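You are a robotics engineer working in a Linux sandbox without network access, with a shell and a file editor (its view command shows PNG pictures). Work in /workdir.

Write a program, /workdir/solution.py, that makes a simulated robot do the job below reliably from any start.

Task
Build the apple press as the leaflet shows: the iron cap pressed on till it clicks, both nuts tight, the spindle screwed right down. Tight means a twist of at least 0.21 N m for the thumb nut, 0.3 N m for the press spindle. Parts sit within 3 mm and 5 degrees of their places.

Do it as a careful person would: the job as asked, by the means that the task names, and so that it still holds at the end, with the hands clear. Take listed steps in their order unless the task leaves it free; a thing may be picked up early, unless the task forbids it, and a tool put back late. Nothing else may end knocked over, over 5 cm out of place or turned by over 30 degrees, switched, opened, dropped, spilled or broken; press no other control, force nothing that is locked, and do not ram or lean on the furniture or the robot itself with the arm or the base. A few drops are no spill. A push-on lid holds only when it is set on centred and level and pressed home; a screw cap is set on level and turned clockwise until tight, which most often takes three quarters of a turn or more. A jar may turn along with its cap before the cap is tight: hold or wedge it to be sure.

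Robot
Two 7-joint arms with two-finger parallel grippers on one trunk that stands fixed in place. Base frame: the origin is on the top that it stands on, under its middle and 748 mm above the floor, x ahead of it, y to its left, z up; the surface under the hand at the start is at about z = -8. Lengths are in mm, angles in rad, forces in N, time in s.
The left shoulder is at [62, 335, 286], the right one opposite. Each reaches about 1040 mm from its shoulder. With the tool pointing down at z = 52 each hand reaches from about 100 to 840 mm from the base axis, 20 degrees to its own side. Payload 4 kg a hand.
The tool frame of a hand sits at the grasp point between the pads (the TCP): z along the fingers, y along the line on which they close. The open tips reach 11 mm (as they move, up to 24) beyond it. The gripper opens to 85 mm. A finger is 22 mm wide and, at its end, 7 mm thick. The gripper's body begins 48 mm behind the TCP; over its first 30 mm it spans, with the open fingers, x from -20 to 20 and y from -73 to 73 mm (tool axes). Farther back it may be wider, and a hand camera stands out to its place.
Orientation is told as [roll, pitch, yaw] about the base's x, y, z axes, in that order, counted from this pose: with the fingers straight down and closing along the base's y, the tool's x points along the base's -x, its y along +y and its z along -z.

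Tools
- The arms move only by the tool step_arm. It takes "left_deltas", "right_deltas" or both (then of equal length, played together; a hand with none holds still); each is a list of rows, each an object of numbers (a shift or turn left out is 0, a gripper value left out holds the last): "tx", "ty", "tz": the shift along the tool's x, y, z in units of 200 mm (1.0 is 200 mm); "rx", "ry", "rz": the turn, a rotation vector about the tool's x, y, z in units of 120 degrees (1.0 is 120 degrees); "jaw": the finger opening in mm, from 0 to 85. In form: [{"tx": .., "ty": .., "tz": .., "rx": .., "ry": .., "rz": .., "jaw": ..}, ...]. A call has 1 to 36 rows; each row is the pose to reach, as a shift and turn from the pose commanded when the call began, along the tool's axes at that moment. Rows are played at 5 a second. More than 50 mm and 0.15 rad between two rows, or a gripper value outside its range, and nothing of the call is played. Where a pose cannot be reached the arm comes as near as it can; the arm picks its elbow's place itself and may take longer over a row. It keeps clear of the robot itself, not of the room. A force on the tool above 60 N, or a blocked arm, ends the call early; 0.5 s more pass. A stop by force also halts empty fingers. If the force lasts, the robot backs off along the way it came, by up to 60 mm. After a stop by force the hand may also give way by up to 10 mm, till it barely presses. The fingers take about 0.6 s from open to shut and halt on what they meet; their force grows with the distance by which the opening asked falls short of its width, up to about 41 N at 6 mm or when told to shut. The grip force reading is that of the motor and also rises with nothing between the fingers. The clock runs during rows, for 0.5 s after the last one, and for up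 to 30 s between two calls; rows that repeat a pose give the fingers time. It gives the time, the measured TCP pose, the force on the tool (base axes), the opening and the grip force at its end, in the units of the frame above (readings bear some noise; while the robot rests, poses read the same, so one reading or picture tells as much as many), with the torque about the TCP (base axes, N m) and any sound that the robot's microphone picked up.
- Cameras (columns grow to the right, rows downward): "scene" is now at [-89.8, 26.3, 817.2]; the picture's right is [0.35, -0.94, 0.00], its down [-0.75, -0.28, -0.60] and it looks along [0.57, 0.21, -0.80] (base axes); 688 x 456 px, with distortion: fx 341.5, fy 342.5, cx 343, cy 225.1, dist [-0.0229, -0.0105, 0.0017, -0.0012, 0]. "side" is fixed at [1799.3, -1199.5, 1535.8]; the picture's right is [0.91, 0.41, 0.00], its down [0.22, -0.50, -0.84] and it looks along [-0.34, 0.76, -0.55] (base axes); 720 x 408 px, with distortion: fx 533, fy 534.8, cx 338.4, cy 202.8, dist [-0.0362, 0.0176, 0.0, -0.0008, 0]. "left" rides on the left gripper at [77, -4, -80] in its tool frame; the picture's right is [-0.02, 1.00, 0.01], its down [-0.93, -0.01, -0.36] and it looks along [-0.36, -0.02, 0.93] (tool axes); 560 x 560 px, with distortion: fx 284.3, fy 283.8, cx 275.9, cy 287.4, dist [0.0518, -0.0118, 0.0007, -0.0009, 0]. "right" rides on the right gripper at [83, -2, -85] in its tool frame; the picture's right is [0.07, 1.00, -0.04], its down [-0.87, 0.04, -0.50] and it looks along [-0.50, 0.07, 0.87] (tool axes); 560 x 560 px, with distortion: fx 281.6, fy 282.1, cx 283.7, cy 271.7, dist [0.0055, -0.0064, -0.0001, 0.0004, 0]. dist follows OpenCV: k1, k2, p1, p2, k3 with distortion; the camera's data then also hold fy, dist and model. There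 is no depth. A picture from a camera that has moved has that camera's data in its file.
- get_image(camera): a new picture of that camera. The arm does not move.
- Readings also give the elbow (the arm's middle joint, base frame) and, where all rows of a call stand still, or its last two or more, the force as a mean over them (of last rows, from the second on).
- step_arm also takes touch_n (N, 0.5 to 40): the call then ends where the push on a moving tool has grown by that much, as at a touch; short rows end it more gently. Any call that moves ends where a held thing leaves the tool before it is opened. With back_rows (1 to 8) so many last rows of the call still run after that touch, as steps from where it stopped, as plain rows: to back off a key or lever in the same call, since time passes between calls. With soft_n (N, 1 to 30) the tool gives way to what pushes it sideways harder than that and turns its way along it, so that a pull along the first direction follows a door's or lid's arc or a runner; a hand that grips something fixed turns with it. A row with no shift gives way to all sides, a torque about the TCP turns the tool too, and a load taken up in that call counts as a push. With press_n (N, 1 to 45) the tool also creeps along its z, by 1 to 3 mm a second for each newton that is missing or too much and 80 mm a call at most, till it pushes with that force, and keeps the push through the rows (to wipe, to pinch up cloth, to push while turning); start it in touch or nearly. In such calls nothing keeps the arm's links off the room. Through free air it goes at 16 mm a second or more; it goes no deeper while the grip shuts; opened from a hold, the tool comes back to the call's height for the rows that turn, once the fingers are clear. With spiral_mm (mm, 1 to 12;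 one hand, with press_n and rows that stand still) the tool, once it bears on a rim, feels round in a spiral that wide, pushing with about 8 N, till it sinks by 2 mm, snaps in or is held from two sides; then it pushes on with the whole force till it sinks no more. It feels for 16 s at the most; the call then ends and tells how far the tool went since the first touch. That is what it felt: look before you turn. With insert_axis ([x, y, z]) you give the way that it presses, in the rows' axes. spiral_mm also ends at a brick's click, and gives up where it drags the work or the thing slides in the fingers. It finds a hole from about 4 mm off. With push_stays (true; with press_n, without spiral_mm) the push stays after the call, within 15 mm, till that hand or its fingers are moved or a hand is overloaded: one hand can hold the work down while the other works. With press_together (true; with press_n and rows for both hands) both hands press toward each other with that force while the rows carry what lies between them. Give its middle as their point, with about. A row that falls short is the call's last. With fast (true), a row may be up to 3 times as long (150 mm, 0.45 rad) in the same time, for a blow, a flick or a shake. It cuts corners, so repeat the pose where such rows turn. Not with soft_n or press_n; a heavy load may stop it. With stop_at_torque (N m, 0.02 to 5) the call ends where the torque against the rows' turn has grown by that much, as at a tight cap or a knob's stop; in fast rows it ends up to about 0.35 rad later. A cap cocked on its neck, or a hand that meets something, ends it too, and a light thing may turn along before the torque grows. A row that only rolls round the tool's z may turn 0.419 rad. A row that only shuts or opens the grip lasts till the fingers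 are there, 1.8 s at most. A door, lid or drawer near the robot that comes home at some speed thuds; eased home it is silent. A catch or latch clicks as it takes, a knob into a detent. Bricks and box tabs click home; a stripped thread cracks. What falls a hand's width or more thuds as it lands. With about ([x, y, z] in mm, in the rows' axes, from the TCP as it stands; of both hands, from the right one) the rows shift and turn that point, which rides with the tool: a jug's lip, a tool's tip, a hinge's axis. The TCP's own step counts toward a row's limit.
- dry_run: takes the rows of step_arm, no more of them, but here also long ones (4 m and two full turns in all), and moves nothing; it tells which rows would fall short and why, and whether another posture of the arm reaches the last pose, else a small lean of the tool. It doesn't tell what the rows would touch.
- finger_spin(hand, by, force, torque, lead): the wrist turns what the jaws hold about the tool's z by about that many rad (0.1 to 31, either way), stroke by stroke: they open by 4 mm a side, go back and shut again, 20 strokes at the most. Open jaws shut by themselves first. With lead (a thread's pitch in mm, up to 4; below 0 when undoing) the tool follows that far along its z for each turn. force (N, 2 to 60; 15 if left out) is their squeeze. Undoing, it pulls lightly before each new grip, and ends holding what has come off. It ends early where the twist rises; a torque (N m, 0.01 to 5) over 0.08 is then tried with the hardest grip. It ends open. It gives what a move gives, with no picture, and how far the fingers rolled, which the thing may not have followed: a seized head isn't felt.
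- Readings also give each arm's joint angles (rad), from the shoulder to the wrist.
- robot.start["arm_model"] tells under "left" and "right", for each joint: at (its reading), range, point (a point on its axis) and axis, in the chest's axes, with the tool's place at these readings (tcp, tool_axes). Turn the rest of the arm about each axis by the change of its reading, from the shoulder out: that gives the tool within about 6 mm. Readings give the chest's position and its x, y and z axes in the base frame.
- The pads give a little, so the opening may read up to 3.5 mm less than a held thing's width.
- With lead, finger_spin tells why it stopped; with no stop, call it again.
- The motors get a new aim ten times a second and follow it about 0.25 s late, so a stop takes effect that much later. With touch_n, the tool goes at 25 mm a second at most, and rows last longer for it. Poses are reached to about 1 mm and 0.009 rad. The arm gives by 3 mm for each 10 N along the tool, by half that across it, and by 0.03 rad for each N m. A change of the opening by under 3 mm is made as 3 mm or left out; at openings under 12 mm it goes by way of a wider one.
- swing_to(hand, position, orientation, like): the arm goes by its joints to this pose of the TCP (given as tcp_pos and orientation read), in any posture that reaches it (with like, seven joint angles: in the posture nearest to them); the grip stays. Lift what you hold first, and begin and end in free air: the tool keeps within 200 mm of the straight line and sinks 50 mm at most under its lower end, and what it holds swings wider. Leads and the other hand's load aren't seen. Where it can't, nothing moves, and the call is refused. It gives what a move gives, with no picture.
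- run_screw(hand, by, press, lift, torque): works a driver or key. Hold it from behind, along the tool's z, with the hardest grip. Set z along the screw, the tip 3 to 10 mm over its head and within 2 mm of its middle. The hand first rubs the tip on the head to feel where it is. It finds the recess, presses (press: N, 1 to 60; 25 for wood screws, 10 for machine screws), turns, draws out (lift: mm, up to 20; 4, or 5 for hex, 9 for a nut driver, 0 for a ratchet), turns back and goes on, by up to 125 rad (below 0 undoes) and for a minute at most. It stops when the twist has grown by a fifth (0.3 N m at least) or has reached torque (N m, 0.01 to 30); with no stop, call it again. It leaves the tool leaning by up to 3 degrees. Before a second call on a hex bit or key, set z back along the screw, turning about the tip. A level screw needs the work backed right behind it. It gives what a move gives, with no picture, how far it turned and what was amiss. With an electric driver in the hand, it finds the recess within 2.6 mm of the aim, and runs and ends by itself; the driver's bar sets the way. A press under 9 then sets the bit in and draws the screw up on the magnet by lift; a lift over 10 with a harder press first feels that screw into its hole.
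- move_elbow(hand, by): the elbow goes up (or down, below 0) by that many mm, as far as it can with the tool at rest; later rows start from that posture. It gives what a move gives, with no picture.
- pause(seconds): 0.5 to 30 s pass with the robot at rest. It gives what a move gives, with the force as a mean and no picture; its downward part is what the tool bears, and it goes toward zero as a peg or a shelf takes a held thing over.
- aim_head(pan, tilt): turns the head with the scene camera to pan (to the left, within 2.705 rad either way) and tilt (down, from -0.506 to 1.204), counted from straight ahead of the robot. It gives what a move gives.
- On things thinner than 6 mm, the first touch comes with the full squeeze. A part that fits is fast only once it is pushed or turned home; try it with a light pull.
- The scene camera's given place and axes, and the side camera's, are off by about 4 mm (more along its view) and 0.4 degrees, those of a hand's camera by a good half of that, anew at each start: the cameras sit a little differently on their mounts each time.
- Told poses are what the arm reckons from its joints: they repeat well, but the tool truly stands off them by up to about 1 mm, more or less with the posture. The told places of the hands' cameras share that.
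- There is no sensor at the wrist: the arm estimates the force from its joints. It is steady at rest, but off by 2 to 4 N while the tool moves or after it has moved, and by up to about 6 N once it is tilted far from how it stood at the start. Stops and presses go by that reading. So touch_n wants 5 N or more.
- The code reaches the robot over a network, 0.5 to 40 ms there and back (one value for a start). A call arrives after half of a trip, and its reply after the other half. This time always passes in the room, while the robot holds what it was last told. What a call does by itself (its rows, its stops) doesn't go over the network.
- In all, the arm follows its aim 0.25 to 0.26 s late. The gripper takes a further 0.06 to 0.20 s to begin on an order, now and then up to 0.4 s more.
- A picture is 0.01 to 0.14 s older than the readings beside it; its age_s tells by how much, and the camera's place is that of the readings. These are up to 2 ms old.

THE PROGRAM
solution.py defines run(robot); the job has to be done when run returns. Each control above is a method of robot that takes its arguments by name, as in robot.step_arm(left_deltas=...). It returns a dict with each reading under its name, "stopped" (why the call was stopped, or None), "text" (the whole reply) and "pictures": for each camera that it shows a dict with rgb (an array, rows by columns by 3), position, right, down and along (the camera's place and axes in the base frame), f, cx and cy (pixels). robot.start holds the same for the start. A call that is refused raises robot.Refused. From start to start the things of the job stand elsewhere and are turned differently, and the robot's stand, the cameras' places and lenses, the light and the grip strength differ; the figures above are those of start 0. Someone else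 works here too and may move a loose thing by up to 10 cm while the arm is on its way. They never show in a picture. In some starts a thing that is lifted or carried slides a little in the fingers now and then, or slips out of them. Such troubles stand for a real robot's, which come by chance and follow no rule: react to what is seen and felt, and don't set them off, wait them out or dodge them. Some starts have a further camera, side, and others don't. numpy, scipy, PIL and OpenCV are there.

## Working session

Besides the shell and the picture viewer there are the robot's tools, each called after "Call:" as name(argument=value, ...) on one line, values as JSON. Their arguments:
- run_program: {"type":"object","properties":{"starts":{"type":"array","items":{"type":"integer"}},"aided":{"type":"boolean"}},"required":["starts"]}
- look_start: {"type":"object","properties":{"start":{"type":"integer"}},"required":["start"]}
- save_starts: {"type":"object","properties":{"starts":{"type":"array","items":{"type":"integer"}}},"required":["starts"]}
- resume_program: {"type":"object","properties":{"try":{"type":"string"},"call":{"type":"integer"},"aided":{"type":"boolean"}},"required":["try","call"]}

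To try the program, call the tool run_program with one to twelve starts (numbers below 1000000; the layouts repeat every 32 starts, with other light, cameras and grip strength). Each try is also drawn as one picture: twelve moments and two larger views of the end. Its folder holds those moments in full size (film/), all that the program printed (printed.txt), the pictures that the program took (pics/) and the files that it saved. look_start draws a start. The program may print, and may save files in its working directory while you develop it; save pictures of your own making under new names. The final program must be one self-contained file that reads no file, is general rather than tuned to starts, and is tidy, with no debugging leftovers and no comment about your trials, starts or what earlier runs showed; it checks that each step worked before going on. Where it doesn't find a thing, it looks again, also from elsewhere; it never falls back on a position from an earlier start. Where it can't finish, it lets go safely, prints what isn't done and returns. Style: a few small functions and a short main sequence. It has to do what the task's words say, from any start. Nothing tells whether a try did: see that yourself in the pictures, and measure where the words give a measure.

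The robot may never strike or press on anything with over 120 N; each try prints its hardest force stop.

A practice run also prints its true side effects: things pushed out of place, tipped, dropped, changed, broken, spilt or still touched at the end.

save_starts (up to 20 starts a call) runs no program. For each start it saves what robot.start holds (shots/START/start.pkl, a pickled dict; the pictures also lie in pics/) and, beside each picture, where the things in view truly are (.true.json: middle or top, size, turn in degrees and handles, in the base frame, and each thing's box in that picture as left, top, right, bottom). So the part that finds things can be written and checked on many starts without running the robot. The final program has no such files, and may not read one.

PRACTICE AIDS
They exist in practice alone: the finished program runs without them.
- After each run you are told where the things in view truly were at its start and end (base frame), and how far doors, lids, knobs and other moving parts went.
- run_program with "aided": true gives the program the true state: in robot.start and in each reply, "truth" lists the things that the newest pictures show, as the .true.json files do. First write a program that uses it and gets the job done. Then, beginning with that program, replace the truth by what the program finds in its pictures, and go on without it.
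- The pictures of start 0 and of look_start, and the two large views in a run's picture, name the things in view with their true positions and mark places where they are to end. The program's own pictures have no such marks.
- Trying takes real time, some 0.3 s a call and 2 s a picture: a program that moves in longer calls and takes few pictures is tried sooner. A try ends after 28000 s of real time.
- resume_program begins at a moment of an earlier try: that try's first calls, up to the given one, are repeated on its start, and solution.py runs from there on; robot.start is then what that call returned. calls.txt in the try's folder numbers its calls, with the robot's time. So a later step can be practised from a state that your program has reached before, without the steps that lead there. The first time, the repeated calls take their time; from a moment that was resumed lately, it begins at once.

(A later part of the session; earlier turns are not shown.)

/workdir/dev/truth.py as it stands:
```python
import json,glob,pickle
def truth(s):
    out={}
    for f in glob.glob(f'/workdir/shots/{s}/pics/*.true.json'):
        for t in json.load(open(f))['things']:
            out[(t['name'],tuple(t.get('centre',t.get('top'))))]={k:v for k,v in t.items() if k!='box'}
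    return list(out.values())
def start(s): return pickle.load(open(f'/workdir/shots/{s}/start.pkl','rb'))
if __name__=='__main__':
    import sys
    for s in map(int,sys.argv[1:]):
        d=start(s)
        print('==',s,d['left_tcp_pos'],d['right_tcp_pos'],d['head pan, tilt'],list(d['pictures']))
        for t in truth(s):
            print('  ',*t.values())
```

```bash
cd /workdir; cat src/e1_bench.py src/e3_survey.py src/f1_planning.py
```

```text
# ---------------------------------------------------------------- the bench

class Part:
    def __init__(self, kind, pose, size, score=1.0):
        self.kind, self.pose, self.shape = kind, pose, SHAPES[kind].at(np.eye(4), size)
        self.centre, self.least_score = self.shape.edges[:, :3].mean(0), np.clip(0.8 * score, 0.33, 0.45)
        self.clarity = 0.72 if kind == "spindle" else 1.0
        self.built_in, self.studied = False, False

    def middle(self, pose=None):
        return carry(self.pose if pose is None else pose, self.centre)

    def end_for_end(self, pose):
        return pose @ shift(z=self.shape.edges[:, 2].max()) @ turn(X * PI)

    def sits(self, pose, place):
        """Whether the part at this pose is as near to its place as the job asks."""
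        return norm(self.middle(pose) - self.middle(place)) < 2.8 and pose[2, 2] > np.cos(4.5 * DEG)

    def has_entered(self, place):
        """Whether the part sits in its place, or on the thread that leads there."""
        if self.kind not in THREADS:
            return self.sits(self.pose, place)
        x, y, z = self.middle() - self.middle(place)
        return np.hypot(x, y) < 8 and -4 < z < THREADS[self.kind].length + 4 and self.pose[2, 2] > np.cos(7 * DEG)


class Bench:
    """What is known of the press and its parts, and the arms that work among them, one at a time."""

    def __init__(self, robot):
        self.robot = robot
        self.arms = [Arm(robot, side) for side in ("left", "right")]
        self.press, self.board, self.size = None, None, 1.0
        self.parts, self.refuted, self.tried, self.wary = [], [], [], False
        self.first_views, self.first_things = [], None

    def spot(self, x=0.0, y=0.0, z=0.0):
        """The pose of a place given in the press's frame at size 1."""
        return self.press @ shift(*np.multiply((x, y, z), self.size))

    def on_board(self, x=0.0, y=0.0, z=0.0):
        return self.board @ shift(*np.multiply((x, y, z), self.size))

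    def holders(self, kind):
        """The poses in which a part of this kind stands in a holder."""
        return [self.on_board(*holder.poses[0, :2, 3]) @ turn(Z * PI / 2) for holder in HOLDERS.get(kind, ())]

    def assembly(self):
        """The press as far as it is built."""
        return join(PRESS.at(self.press, self.size), *(p.shape.at(p.pose) for p in self.parts if p.built_in))

    def move_press(self, pose):
        """Notes that the press, which stands loose, is now at this place on the board."""
        change = frame(np.r_[pose[:2, 3], self.press[2, 3]], Z, pose[:3, 0]) @ inv(self.press)
        self.press = change @ self.press
        for part in self.parts:
            if part.built_in:
                part.pose = change @ part.pose

    def things(self, without=None):
        return join(PRESS.at(self.press, self.size), FIXTURES.at(self.board, self.size),
                    *(p.shape.at(p.pose) for p in self.parts if p not in (without, self.arm.held)))

    def has_room(self, part, pose, margin):
        """Whether the part at this pose keeps this far from the other things, apart from a holder it stands in."""
        shape, others = part.shape.at(pose), self.things(part)
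        if part.kind in HOLDERS and pose[2, 2] > 0.9:
            others = join(PRESS.at(self.press, self.size), *(p.shape.at(p.pose) for p in self.parts if p is not part))
        return gap(shape, others, abs(margin) + 1) > margin and np.median(others.distance(core(shape))) > 1

    def off_press(self, point):
        return norm(point[:2] - self.press[:2, 3])

    def part_in(self, kind, place):
        return next((part for part in self.parts if part.kind == kind and part.has_entered(place)), None)

    def doubt(self, *parts):
        """Notes that the parts may not be where they seem to be."""
        for part in parts:
            self.refuted.append((part.kind, part.middle()))
            part.least_score = np.inf

    def ground(self):
        return join(BOARD, TABLE).at(self.board, self.size)

    def surroundings(self):
        """The arms' feet, and the space behind the board, where the leaflet leans."""
        feet = [tube(55, 0, 270).at(shift(*arm.shoulder[:2])) for arm in self.arms]
        slope = box((100, 1000, 290), (-50, -380, 145)).at(shift(-180) @ turn(Y * -25 * DEG))
        return join(*feet, join(slope, box((150, 1000, 262), (-375, -380, 131))).at(self.board))

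    def room(self):
        if self.press is None:
            return box((3000, 3000, 420))
        return join(self.surroundings(), self.ground(), self.things())

    def hazards(self):
        """Where a part may have come to stand unseen: anywhere on the table, and in the beam."""
        table = box((3000, 3000, 250))
        if any(part.built_in and part.kind == "beam" for part in self.parts):
            return join(table, tube(45, 0, 265).at(self.press))
        return table

    def travel(self, goal, arm=None):
        """Goes to the goal by a free way; after a mishap it comes down there slowly, ready to stop at a touch."""
        arm = arm or self.arm
        for prepare in (arm.raise_elbow, arm.raise_elbow, arm.straighten):
            prepare()
            corners = arm.route(goal, arm.body(), self.room(), self.hazards())
            if arm.follow(corners[:4]) and arm.follow(corners[3:], touch_n=15) if self.wary else arm.follow(corners):
                return
            say(arm, "travel off", goal)
        raise Failed("the arm did not get there")

    def park(self, arm):
        self.travel(arm.pose_at(np.r_[370, np.sign(arm.shoulder[1]) * 1.15, 650, -Z, arm.stance(arm.pose)[6]]), arm)

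    def use(self, arm):
        if arm is not self.arm:
            self.park(self.arm)
            self.arm = arm

    def viewpoint(self, arm, target, eye):
        """A free pose in reach from which the arm's camera sees the target, and how far it is from the eye."""
        body, room, roll = hand_shape(85), join(self.room(), self.hazards()), arm.stance(arm.pose)[6]
        easy = arm.shoulder + unit((eye - arm.shoulder) * (1, 1, 0)) * 420 + 120 * Z
        for share in np.arange(0, 1.01, 0.1):
            place, options = eye + (easy - eye) * share, []
            for spin, nod in itertools.product(np.arange(0, 2 * PI, PI / 8), (0, -0.3)):
                pose = frame(place, target - place, Y) @ turn(Z * spin) @ turn(X * nod) @ inv(arm.mount)
                stance = arm.stance(pose)
                if arm.leeway(stance) > 0:
                    options.append((np.arccos(-pose[2, 2]) + 0.1 * abs(stance[6] - roll) - nod, pose))
            for _, pose in sorted(options, key=lambda option: option[0]):
                if arm.clearance(pose, body, room) > 20:
                    return pose, norm(place - eye)
        return None, np.inf

    def look(self, target, eye, any_arm=False):
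        options = [(*self.viewpoint(arm, target, eye), arm) for arm in (self.arms if any_arm else [self.arm])]
        pose, _, arm = min(options, key=lambda option: option[1] + 120 * (option[2] is not self.arm))
        if pose is None:
            raise Failed("no place to look from")
        self.use(arm)
        arm.jaw = 85
        self.travel(pose)
        return arm.view()

    def circle_press(self):
        sights = [((20, 110, 30), (-90, 90, 300)), ((20, -110, 30), (-90, -90, 320)), ((30, 0, 30), (20, -60, 380)),
                  ((40, -100, 30), (150, -90, 300)), ((40, 100, 30), (150, 90, 260))]
        return [self.look(self.on_board(*target)[:3, 3], self.on_board(*eye)[:3, 3]) for target, eye in sights]

    def look_round(self, aside=(0, 0, 0)):
        sights = [((-30, 300), (-80, 260, 330)), ((40, 380), (60, 420, 300)), ((100, 240), (140, 240, 300))]
        return [self.look(self.on_board(x, side * y)[:3, 3], self.on_board(u, side * v, w)[:3, 3] + aside, any_arm=True)
                for side in (-1, 1) for (x, y), (u, v, w) in sights[::-side]]

    def first_view_like(self, view):
        """The first survey's view from the same place, by the same camera if it can be."""
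        near = [first for first in self.first_views if norm(first.eye - view.eye) < 25]
        return min(near, key=lambda first: any(first.focal != view.focal), default=None)

    def touch(self, point, force=6):
        """Sets the shut fingers down on a point between the posts, and returns the height at which they bear."""
        arm, tips = self.arm, shift(z=tip_reach(0))
        goal = max((frame(point, -Z, side * self.press[:3, 0]) @ inv(tips) for side in (1, -1)),
                   key=lambda pose: arm.leeway(arm.stance(pose)))
        arm.jaw = 0
        self.travel(shift(z=15) @ goal)
        arm.slide(shift(z=-12) @ goal, 3, touch_n=6)
        arm.press(force, 6)
        return (arm.pose @ tips)[2, 3]


# ---------------------------------------------------------------- taking stock

def spot_press(bench):
    """Finds the press roughly, by its colour and then from above by its shape."""
    views = [View(bench.robot.start["pictures"][name]) for name in ("scene", "left", "right")]
    for eye in ((400, 300, 520), (450, 0, 520), None):
        spot, found = greenest_spot(views), []
        views = [bench.look(spot, spot + offset) for offset in ((60, 60, 340), (-60, 60, 340))]
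        for height in (-3, 6, 15):
            for _, pose in candidates(PRESS.at(np.eye(4), 0.97), views, shift(*spot[:2], height), (200, 200),
                                      np.arange(0, 2 * PI, 3 * DEG), 1):
                trial = [copy.copy(view) for view in views]
                pose, size, _ = calibrate(pose, 0.97, trial, (20, 10), (6, 4, 3, 2))
                found.append((support(PRESS.at(pose, size), trial)[0], pose, size))
        score, pose, size = max(found, key=lambda f: f[0])
        log("press spotted", round(score, 2))
        if score > 0.45:
            return pose, size, views
        if eye:
            views = [bench.look(np.multiply(eye, (1.3, 1, 0)), np.array(eye, float))]
    raise Failed("the press's base is not to be seen")


def find_press(bench):
    """Measures the press, its height by touch, and on it the errors of the cameras and arms.  Returns the views."""
    left, right = bench.arms
    right.straighten()
    bench.park(right)
    left.straighten()
    bench.press, bench.size, views = spot_press(bench)
    bench.board = bench.press
    views += bench.circle_press()
    bench.press, bench.size, first = calibrate(bench.press, bench.size, views, (20, 10))
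    floor = bench.spot(z=FLOOR)[:3, 3]
    felt = shift(z=bench.touch(floor) - floor[2]) @ bench.press
    left.lift(30)
    log("seen z", round(bench.press[2, 3], 1))
    bench.press, bench.size, second = calibrate(felt, bench.size, views, (20, 0.01))
    bench.board, left.mount_error = bench.press, first @ second
    bench.use(right)
    more = bench.circle_press()
    seen, _, right.mount_error = calibrate(bench.press, bench.size, more, (0.2, 0.1))
    right.offset = (bench.press - seen)[:3, 3]
    for thing in (right, *more):
        thing.pose = shift(*right.offset) @ thing.pose
    log("press", vec(bench.press), round(bench.size, 3), vec(left.mount_error), vec(right.mount_error), support(bench.assembly(), views), support(bench.assembly(), more))
    return views + more


def followed(shape, pose, views, least, blockers=None):
    """Where a thing that stood at this pose stands now.  With less than the least support it is sought farther off."""
    poses, extent = [pose], np.abs(shape.edges[:, :2]).max(0)
    if support(shape.at(pose), views, blockers)[0] < least:
        headings = np.arange(-120, 121, 3) / extent.max()
        poses += [found for _, found in candidates(shape, views, pose, extent + 130, headings, 3)]
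    poses = [fit(shape, pose, views, (3, 3, 0, 0, 0, 0.03), blockers, reaches=(7, 4, 2)) for pose in poses]
    return max(poses, key=lambda pose: support(shape.at(pose), views, blockers)[0])


def take_stock(bench, views, lost="hoop", seated=None):
    """Brings the list of the loose parts into line with the views; it looks first for the kind that may be lost."""
    search, doubtful = Search(bench, views), []
    for part in [p for p in bench.parts if not p.built_in and p is not seated]:
        (score, part.pose), part.studied = search.polished(part, part.pose, bench.things(part), 0), False
        if score < part.least_score:
            log("gone", part.kind, round(score, 2), part.middle())
            bench.parts.remove(part)
            doubtful.append(part)
    search.changes = [Change(bench, view) for view in views if bench.first_view_like(view)]
    for thorough, kind in itertools.product((False, True), sorted(TINTS, key=lambda kind: kind != lost)):
        missing = COUNTS[kind] - sum(part.kind == kind for part in bench.parts)
        hints = [part.pose for part in doubtful if part.kind == kind]
        if missing > 0:
            rests = RESTS[kind][:None if thorough or hints or kind == "spindle" else 1]
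            search.add(kind, missing, rests, hints, 0.2 if thorough else 0.27)
    dump(bench, views)


def survey(bench):
    """Finds the press and its parts, and keeps the views to tell later on what has changed."""
    views = find_press(bench)
    for aside in ((0, 0, 0), (0, -50, 30)):
        if len(bench.parts) < sum(COUNTS.values()):
            views += bench.look_round(aside)
            take_stock(bench, views)
    bench.first_views, bench.first_things = views, bench.things()
    for view in views:
        view.image = cv2.convertScaleAbs(view.image)


def sight_in_seat(bench, part, places, views):
    """The support and the pose of the part at the best of these places, where it may lean a little."""
    poses = [place @ turn(0.03 * lean) for place in places for lean in (0 * X, X, -X, Y, -Y)]
    return best_fit(part.shape, poses, views, (0.6, 0.6, 0.8, 0.015, 0.015, 0.03), bench.things(part))


def mouth(kind, place):
    """Where a part is set down: in its place, or where its thread begins."""
    return shift(z=THREADS[kind].length) @ place if kind in THREADS else place


def find_in_seat(bench, kind, place, views):
    """Notes and returns the part that the views show in this place or on its thread, if there is one."""
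    known = bench.part_in(kind, place)
    part = known or Part(kind, mouth(kind, place), bench.size)
    height = part.pose[2, 3] - place[2, 3] if kind in THREADS else 0
    places = [shift(z=height) @ place @ turn(Z * heading) for heading in (ROUND / 2 if kind == "spindle" else [0])]
    score, part.pose = sight_in_seat(bench, part, places, views)
    log("in seat?", vec(inv(place) @ part.pose), round(score, 2))
    if score < 0.42 or not part.has_entered(place):
        return None
    if not known:
        bench.parts.append(part)
    return part


# ---------------------------------------------------------------- planning

# A part begins to engage at the height lead over its seat, and may stop as far as slack over it when it is let down.
Seat = namedtuple("Seat", "pose lead slack", defaults=[2.5])
Move = namedtuple("Move", "part arm grip seat")
LIFT, ABOVE = 32, 12


def slant(pose):
    return np.arccos(np.clip(-pose[2, 2], -1, 1))


def hover(tool):
    """Where the hand waits before a grip and goes after it: above, or behind if it lies too flat for that."""
    return shift(z=45) @ tool if slant(tool) < 0.9 else tool @ shift(z=-45)


def way_out(bench, part, pose):
    """The shift that draws the part out from under the press, so that it can be lifted."""
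    away, press = unit((part.middle(pose) - bench.press[:3, 3]) * (1, 1, 0)), PRESS.at(bench.press, bench.size)
    for length in range(0, 130, 15):
        if all(gap(part.shape.at(shift(*length * away + z * Z) @ pose), press) > -1 for z in (10, 20, LIFT)):
            return length * away * 1.2
    return 0 * away


class Planner:
    """Chooses the arm and the grip with which to move a part."""

    def __init__(self, bench, part):
        self.bench, self.part, self.known = bench, part, {}
        self.things, self.ground = join(bench.surroundings(), bench.things(part)), bench.ground()

    def trouble(self, arm, grip, pose):
        """How cramped, far off and hard to see the grip on the part at this pose is."""
        tool, hand = pose @ grip.pose, hand_shape(grip.width).at(pose @ grip.pose)
        leeway = min(arm.leeway(arm.stance(p)) for p in (tool, hover(tool), shift(z=45) @ tool))
        if leeway <= 0 or gap(join(hand, hand_shape(grip.free).at(tool)), self.ground, 3) < 0.4:
            return np.inf
        if (clear := arm.clearance(tool, hand_shape(grip.free), self.things)) <= 0:
            return np.inf
        hidden = join(hand, self.things).hides(carry(pose, self.part.shape.edges[::4, :3]), (tool @ arm.mount)[:3, 3])
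        failures = sum(used is arm and norm(between(tool, other) * np.repeat([1, 40], 3)) < 15
                       for used, other in self.bench.tried)
        return 10 / (leeway + 15) + 3 / (clear + 1.5) + hidden.mean() + 0.5 * failures ** 2

    def cost(self, arm, grip, pose):
        tool = pose @ grip.pose
        if slant(tool) > 1.6:
            return np.inf
        key = arm, grip.width, *tool.round(2).ravel()
            self.known[key] = self.trouble(arm, grip, pose)

    def is_possible(self, start, move):
        """Whether the hand fits round the part, sees it over the seat, and can come and go at both ends of the move."""
        (part, arm, grip, seat), room = move, join(self.things, self.ground)
        lifted = shift(*way_out(self.bench, part, start)[:2], LIFT) @ start
        ready = shift(z=seat.lead + ABOVE) @ seat.pose
        hidden = self.things.hides(carry(ready, part.shape.edges[:, :3]), (ready @ grip.pose @ arm.mount)[:3, 3])
        empty, loaded = hand_shape(grip.free), join(hand_shape(grip.width), part.shape.at(inv(grip.pose)))
        ends = ((hover(start @ grip.pose), empty), (lifted @ grip.pose, loaded),
                (ready @ grip.pose, loaded), (hover(seat.pose @ grip.pose), empty))
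        return hidden.mean() < 0.4 and gap(hand_shape(grip.width + 3).at(grip.pose), part.shape, 3) > 0.5 and all(
            arm.reaches(pose) and arm.clearance(pose, body, room) > -2 and arm.way_up(pose, 330, body, room)
            for pose, body in ends)

    def best(self, start, seats):
        """The best way to take the part from start to one of the seats in one grip, if there is any."""
        bench, part = self.bench, self.part
        headings = FACES if part.kind in OBLONG and part.kind not in THREADS else ROUND
        seats = [seat._replace(pose=seat.pose @ turn(Z * heading)) for seat in seats for heading in headings]
        ups, options = np.array([start[2, :3], *(seat.pose[2, :3] for seat in seats)]), grips(part.kind, bench.size)
        slants = np.arccos(np.clip(-np.array([grip.pose[:3, 2] for grip in options]) @ ups.T, -1, 1))
        awkward = slants[:, 0] + slants[:, 1:].min(1, initial=np.inf) + [grip.cost for grip in options]
        least, best = np.inf, None
        for k, arm in itertools.product(np.argsort(awkward), bench.arms):
            total = awkward[k] + 0.25 * (arm is not bench.arm)
            if total < least and (total := total + self.cost(arm, options[k], start)) < least:
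                totals = [total + self.cost(arm, options[k], seat.pose) for seat in seats]
                for n in np.argsort(totals)[:3]:
                    move = Move(part, arm, options[k], seats[n])
                    if totals[n] < least and self.is_possible(start, move):
                        least, best = totals[n], move
        return best


def free_spots(bench, part, count):
    """Clear spots on the board with room for the part, as near as can be to where both arms reach."""
    grid = plane_grid(bench.on_board(34), (130, 350), 15).reshape(-1, 3)
    things = bench.things(part)
    room = np.min([things.distance(grid + Z * z) for z in (5, 30)], 0)
    need = min(norm(np.ptp(part.shape.edges[:, :3], axis=0)) / 2 + 12, 0.8 * room.max())
    spots = []
    for point in sorted(grid[room > need], key=lambda point: norm(point - 520 * X)):
        if all(norm(point - other) > 90 for other in spots):
            spots.append(point)
    return [shift(*point) for point in spots[:count]]


def stations(bench, part, rotvec):
    """The seats in which the part, turned so, can be put down to take it anew."""
    if part.kind in HOLDERS and not any(rotvec):
        seats = [Seat(shift(z=3) @ pose, 2 * HOLDERS[part.kind][0].half[0, 2], 6) for pose in bench.holders(part.kind)]
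    else:
        headings = ROUND[::2] if any(rotvec) else ROUND[:10:2] if part.kind in OBLONG else [0]
        seats = [Seat(spot @ turn(Z * heading) @ resting(part.shape, rotvec), 0, 6)
                 for spot in free_spots(bench, part, 3) for heading in headings]
    return [seat for seat in seats if bench.has_room(part, seat.pose, 8)]


def next_move(bench, parts, seat):
    """The move that brings one of the parts to the seat or nearer to it, and whether it is the last."""
    goals, rests, planners = [seat], RESTS[parts[0].kind], [Planner(bench, part) for part in parts]
    for stops in range(len(rests) + 1):
        if stops:
            onward = (s for s in stations(bench, parts[0], rests[stops - 1]) if planners[0].best(s.pose, goals))
            goals = goals + list(itertools.islice(onward, 10))
        for planner, part in zip(planners, parts):
            starts = (part.pose, part.end_for_end(part.pose)) if part.kind in REVERSIBLE else [part.pose]
            for start in sorted(starts, key=lambda pose: -pose[2, 2]):
                if move := planner.best(start, goals):
                    part.pose = start
                    return move, stops == 0
    bench.doubt(*parts)
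    raise Failed(f"the {parts[0].kind} cannot be gripped where it lies")
```

```bash
cd /workdir; cat dev/hooks.py dev/smoke.py dev/tight.py; cd dev; python3 tight.py 032 | cut -c1-220
```

```text
# ---- dev hooks
import pickle, time
np.set_printoptions(suppress=True, linewidth=170, precision=2)
def vec(p): return (between(np.eye(4), p) * [1, 1, 1, 57.3, 57.3, 57.3]).round(2)
NAMES = {"oak stave": "stave", "drain ring": "ring", "spout sieve": "sieve", "basket hoop": "hoop", "wooden plunger": "plunger", "cross beam": "beam", "iron cap": "cap"}
def truth_parts(things, size):
    out = []
    for t in things:
        if t["name"] in NAMES:
            out.append(Part(NAMES[t["name"]], shift(*t["centre"][:2], t["foot_top_z"][0]) @ turn(Z * t["yaw"] * DEG), size))
    return out
def extra(r): return [l for l in r["text"].split("\n") if not l.startswith(("left_", "right_", "chest", "head", "time", "left joints", "right joints"))]
def say(arm, tag, goal=None):
    r = arm.reply
    print(f"{r['time_s']:6.1f} {tag}", "" if goal is None else (between(goal, arm.pose) * [1, 1, 1, 57.3, 57.3, 57.3]).round(2), "f", arm.force, "t", arm.torque, "o", arm.opening, r[arm.side + "_gripper_force"], extra(r))
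def log(*a): print("      ", *[(round(float(x[0]), 2), x[1]) if isinstance(x, tuple) else x for x in a])
_init = View.__init__
def _keep(self, picture, mount_error=np.eye(4), hand=None):
    _init(self, picture, mount_error, hand); self.picture = picture
View.__init__ = _keep
def pack(v): return dict(picture=v.picture, pose=v.pose, hand=v.hand and vars(v.hand))
_dumps = []
def dump(b, views):
    _dumps.append(1)
    if len(_dumps) < 12 and "FakeRobot" not in globals():
        pickle.dump(dict(press=b.press, board=b.board, size=b.size, views=[pack(v) for v in views], errors=[a.mount_error for a in b.arms], mounts=[a.mount for a in b.arms], parts=[(p.kind, p.pose, p.built_in) for p in b.parts]), open("survey.pkl" if len(_dumps) == 1 else f"survey{len(_dumps)}.pkl", "wb"))
        for v in views: del v.picture
        print("   [survey%d]" % len(_dumps))
_note = Arm.note
_events = []
def _n(self, reply):
    _note(self, reply); r = reply; self.force = np.array(r[self.side + '_force'])
    for l in extra(r):
        if any(w in l for w in ("heard", "leant", "blocked", "left the", "leaves", "slid", "60 N")) and reply is not self.robot.start:
            print("  **", r["time_s"], l); _events.append((r["time_s"], l[:50])) if "thud" not in l else 0
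    return r
Arm.note = _n
if "run" in globals():
    _run, _print, _mis = run, print, []
    def print(*a, **k):
        if a and a[0] == "!! MISHAP" and "let fall" not in a[3]: _mis.append((*a[1:3], a[3][8:48], a[4]))
        _print(*a, **k)
    def run(robot):
        t = time.time()
        try: _run(robot)
        finally: _print(" " * 2500 * ("STATE" not in globals())); _print("SUMMARY", _mis, _events, "cpu", round(time.process_time()), "real", round(time.time() - t), "MB", __import__("resource").getrusage(0).ru_maxrss // 1024)
# offline smoke test of solution.py: kinematic fake robot, stubbed fitting
import sys,pickle,glob,io,contextlib,numpy as np
from truth import start
from scipy.spatial.transform import Rotation as R
G={'FakeRobot':1}; exec(compile(open('/workdir/solution.py').read(),'solution.py','exec'),G)
run=sys.argv[1]; n=int(run.split('start')[1]); d=pickle.load(open(f'../runs/{run}/survey.pkl','rb')); parts=pickle.load(open(f'../runs/{run}/parts.pkl','rb'))
rng=np.random.default_rng(int(sys.argv[2]) if len(sys.argv)>2 else 0); B=[]
class Robot:
    class Refused(Exception): pass
    def __init__(s):
        s.start=start(n%32); s.r={k:v for k,v in s.start.items() if k!='pictures'}; s.calls=0; s.slips=0
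    def pose(s,h):
        p=np.eye(4); p[:3,3]=s.r[h+'_tcp_pos']; p[:3,:3]=R.from_euler('xyz',s.r[h+'_orientation']).as_matrix()*(-1,1,-1); return p
    def set(s,h,p):
        s.r[h+'_tcp_pos']=p[:3,3].tolist(); s.r[h+'_orientation']=R.from_matrix(p[:3,:3]*(-1,1,-1)).as_euler('xyz').tolist()
        a=B[0].arms[h=='right']; s.r[h+'_elbow']=a.elbow_for(p[:3,3]-309.6*p[:3,2])
    def reply(s,stopped=None,text=''):
        s.calls+=1; return dict(s.r,stopped=stopped,text=text,time_s=float(s.calls))
    def step_arm(s,left_deltas=None,right_deltas=None,**o):
        h='left' if left_deltas else 'right'; rows=left_deltas or right_deltas; a=B[0].arms[h=='right']; assert 1<=len(rows)<=36
        assert set(o)<={'touch_n','press_n','spiral_mm','insert_axis','stop_at_torque','soft_n'}
        last=np.zeros(6)
        for r in rows:
            assert all(type(v) is float for v in r.values()) and 0<=r['jaw']<=85
            v=np.array([r[k] for k in 'tx ty tz rx ry rz'.split()])*np.repeat([200,2.0944],3)
            dr=(R.from_rotvec(last[3:]).inv()*R.from_rotvec(v[3:])).as_rotvec()
            assert np.linalg.norm((v-last)[:3])<50 and np.linalg.norm(dr)<(0.419 if np.linalg.norm(dr[:2])<1e-3 else 0.15),(v,last); last=v
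        if 'stop_at_torque' in o: v[2]+=4
        s.set(h,s.pose(h)@G['nudged'](np.eye(4),v)); f=sys._getframe(1); w=0
        while f:
            if f.f_code.co_name in('pick_up','take_hold'): w=f.f_locals['grip'].width
            if f.f_code.co_name=='stroke': w=20
            f=f.f_back
        if a.held: w=a.grip.width
        s.r[h+'_opening']=max(r['jaw'],w); s.r[h+'_torque']=[0,0,0.6*(w==20)]
        if a.held and s.slips<2 and rng.random()<0.01:
            s.slips+=1; s.r[h+'_opening']=0; return s.reply('it left the tool')
        return s.reply(text='heard a click' if o.get('press_n',0)>20 else '')
    def move_elbow(s,hand,by): return s.reply()
    def pause(s,seconds): return s.reply()
    def swing_to(s,hand,position,orientation,like):
        s.r[hand+'_tcp_pos'],s.r[hand+'_orientation']=position,orientation; s.set(hand,s.pose(hand)); return s.reply()
    def get_image(s,camera):
        c=s.pose(camera)@B[0].arms[camera=='right'].mount
        return {'pictures':{camera:dict(s.start['pictures'][camera],position=c[:3,3].tolist(),right=c[:3,0],down=c[:3,1],along=c[:3,2])}}
bi=G['Bench'].__init__
def init(self,robot): bi(self,robot); B.append(self)
G['Bench'].__init__=init
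G['fit']=lambda shape,pose,views,spread,blockers=None,pivot=None,reaches=None:pose
G['support']=lambda shape,views,blockers=None:(0.7,100)
G['calibrate']=lambda pose,size,views,doubt,reaches=None:(d['press'],d['size'],np.eye(4))
cand=G['candidates']; G['candidates']=lambda shape,views,area,half,headings,most:cand(shape,views,area,half,headings[:2],most)
G['greenest_spot']=lambda v:d['press'][:3,3]+[0,0,40]
ts=G['take_stock']; G['Search'].likeness=lambda s,part,poses:np.ones(len(poses))
def take_stock(b,*a):
    if not b.parts: b.parts=[G['Part'](k,p,b.size) for k,p in parts]
    ts(b,*a)
G['take_stock']=take_stock
f=io.StringIO(); r=Robot()
try:
    with contextlib.redirect_stdout(f): G['run'](r)
finally:
    open('/tmp/smoke.txt','w').write(f.getvalue()); print(r.calls,'calls'); print('\n'.join(l[:200] for l in f.getvalue().splitlines() if l.startswith(('!!','The','Not','SUMM'))))
import sys,glob,re
for r in sorted(glob.glob(f'/workdir/runs/{sys.argv[1]}_*')):
    s=open(r+'/printed.txt').read()
    if '== nut' not in s: continue
    print(r[-7:], 'built' if 'press is built' in s else 'NOT', re.search(r' shut .* (\S+) \[\]',s)[1], 'idle', re.findall(r'idle (\S+)',s))
    for l in s[s.index('== nut'):].splitlines():
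        if 'seated' in l:
            a,b=l.split('seated'); print('    ',len(a.split()),':',' '.join(a.split()[-14:]),'|',re.sub(' +',' ',b))
start84 built 33.9 idle ['-0.14', '-0.1', '-0.09']
     15 : -5 -0 10 11 5 12 -2 13 23 34^ 40^ 35^ 36^ 44^ |  [ 0.59 0.14 0.37 -0.37 0.03 -109.78] 0.67
     18 : 20 34^ 30^ 29^ 33^ 32^ 33^ 34^ 27^ 28^ 26^ 17^ 18^ 26^ |  [ 0.62 -0.04 -0.25 -0.45 0.38 -119.87] 0.62
     19 : 8 9 20 15 19 15 18 34 38 46 48 52 54 55 |  [-0.35 0.6 0.96 0.7 -0.29 90.9 ] 0.64
start85 built 33.6 idle ['-0.04', '-0.03', '-0.02']
     42 : -3 6 -5 2 4 20 27 25 34 28 39 44 32 49 |  [ -0.33 -0.01 0.02 -0.04 -0.47 -103.24] 0.63
     43 : 6 7 5 5 -7 8 25 28 24 33 38 34 51 46 |  [ -0.09 0.15 0.05 0. -0.27 -135.27] 0.67
     23 : 26 37 39 35 35 39^ 34^ 39^ 34^ 30^ 38^ 45^ 45^ 50^ |  [ -0.61 0.59 0.96 -0.09 0.64 -92.78] 0.67
start86 built 20.4 idle ['-0.04', '-0.01', '0.02']
     30 : 16^ 9^ 7^ 23^ 0^ 10^ 19 23 30 19^ 26^ 24^ 21^ 36^ |  [ 0.08 -0.14 -0.11 -0.13 -0.42 100.79] 0.68
     20 : 35^ 30^ 23^ 23^ 30^ 30^ 28^ 29^ 23^ 18^ 21^ 20^ 14^ 15^ |  [ 0.03 0.2 0.37 0.03 0.19 157.73] 0.67
     22 : 9 6 20 23 7 12 22 36^ 38^ 43^ 46^ 51^ 55^ 58^ |  [ -0.27 0.09 1.4 0.07 1.16 -68.75] 0.62
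start87 built 31.1 idle ['-0.06', '-0.01', '-0.01']
     31 : -8 -11 1 7 21 -8 15 12 8^ 34^ 35^ 43^ 47^ 54^ |  [ 0.55 -0.04 -0.29 0.25 0.1 61.24] 0.69
     36 : 4 13 2 7 18 21 23 25 40 20^ 33^ 39^ 45^ 48^ |  [ 0.64 0.28 0.06 0.1 -0.36 120.22] 0.65
     35 : 18 37 37 30 27 37 41 32 46 59 43 45 43 45 |  [ 0.61 -0.23 0.81 0.43 0.7 -151.16] 0.65
start88 built 32.4 idle ['0.12', '0.14', '0.04']
     68 : -2 -8 -2 -11 -7 4 -3 11 36 30 35 24 49^ 52^ |  [ 0.15 0.03 -0.03 0.28 0.11 36.71] 0.62
     12 : 28 20 16 18 12 2 15 11 26 44 44^ 60^ |  [ -0.49 -0.03 -0.23 0.03 -0.2 -13.04] 0.67
     13 : 27 33 32 27 15 18 28 25 49^ 50^ 51^ 55^ 65^ |  [ 0.14 -0.47 0.57 -1.16 -0.44 -173.91] 0.63
start89 built 16.9 idle ['0.14', '0.09', '0.06']
     59 : 19^ 16^ 13^ 10^ 7^ 3^ 2^ 4 13 23 16 28^ 25^ 26^ |  [ 0.09 0.03 0.32 0.02 -0.04 22.52] 0.68
     40 : 13^ 17^ 12^ 11^ 11^ 7^ 1 13 21 28 26 22^ 24^ 23^ |  [-0.23 -0.48 0.08 -0.12 -0.35 72.11] 0.67
     19 : 21 16 13^ 17^ 28^ 32^ 34^ 36^ 41^ 44^ 49^ 50^ 53^ 58^ |  [ -0.38 -0.13 0.81 -0.02 0.42 -44.59] 0.63
start90 built 21.0 idle ['-0.04', '-0.08', '-0.1']
     120 : 2^ 2^ -1^ 8 2 22 21^ 18^ 18^ 22^ 18^ 16^ 32^ 30^ |  [ 0.42 -0.28 0.09 0.22 -0.11 -153.71] 0.72
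     39 : 18^ 22^ 8^ 5^ 1^ 2^ 15^ 6 16 38^ 38^ 40^ 30^ 23^ |  [ 0.29 -0.21 0. -0.18 0.3 -68.26] 0.67
     15 : 6 22 25 25 20 33 36 30 49 37^ 44^ 41^ 58^ 55^ |  [ -0.14 -0.07 0.65 -0.55 1.74 -178.17] 0.65
start91 built 23.0 idle ['-0.1', '-0.02', '-0.04']
     43 : 11 16 19 11 11 11 17 12 25 15 29 38 51 43 |  [ 0.2 -0.38 -0.6 -0.02 0.03 69.72] 0.64
     41 : 6 -9 15 4 28 29 31 20 36 32 27^ 41^ 34^ 34^ |  [ 0.02 -0.13 -0.47 0.1 -0.13 160.25] 0.61
     29 : 10 -3 16 17 17 22 17 8 30 24 47 59 56^ 53^ |  [ 0.24 0.84 1.16 -0.41 -0.36 33.05] 0.6
start92 built 23.2 idle ['0.04', '0.02', '0.05']
     45 : -6 3 6 -9 -9 24 35 25 33 29 24 44^ 41^ 39^ |  [ 0.33 -0.08 -0.23 -0.06 -0.1 86.75] 0.65
     18 : 13^ 16^ 19^ 1 7 2 14 29 41 43^ 33^ 28^ 36^ 35^ |  [ -0.26 0.11 -0.26 0.12 0.05 -99.88] 0.59
     20 : 40^ 29^ 22^ 20^ 20^ 20^ 33^ 33^ 32^ 34^ 45^ 50^ 57^ 73^ |  [-0.19 0.17 0.6 -0.51 -0.35 -6.1 ] 0.63
start94 built 33.6 idle ['-0.04', '-0.05', '-0.03']
     34 : -2 2 -4 -10 21 35^ 28^ 33^ 32^ 20^ 40^ 34^ 37^ 44^ |  [ 0.01 0.06 -0.67 -0.15 -0.17 -107.35] 0.66
     30 : 9 8 10 15 5 6 5 4 43^ 36^ 34^ 38^ 37^ 54^ |  [-0.26 0.08 -0.59 0.15 -0.02 69.53] 0.65
     28 : 28 23^ 25^ 19^ 27^ 32^ 34^ 39^ 41^ 43^ 39^ 47^ 53^ 53^ |  [ -0.64 0.51 0.99 -0.14 0.77 -83.44] 0.66
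start95 built 27.0 idle ['0.02', '0.04', '0.09']
     42 : -18 -35 -17 -18 -11 -4 -5 14 30 25 26 41 45 47 |  [ 0.23 -0.38 0.02 -0.35 0.07 -110.06] 0.65
     67 : -2 -7 -12 -10 -11 -6 10 11 14 6^ 33^ 45^ 47^ 43^ |  [ 0.01 -0.87 0.34 -0.14 0.68 -166.37] 0.65
     16 : 30 23 26 25 27 32 37 40 47 43 45 42 49^ 51^ |  [ -0.23 -0.06 0.81 0.82 0.69 171.95] 0.63
```

```bash
cd /workdir; ls runs/032_start89; tail -c 1500 runs/032_start89/printed.txt | tr -s ' '
```

```text
calls.txt
film
film.png
pics
printed.txt
solution.py
survey.pkl
survey2.pkl
 
SUMMARY [(18, 1, 'the spindle does not show in the fingers', 1414.9)] [(555.7, 'heard: snap')] cpu 197 real 3527 MB 284
```

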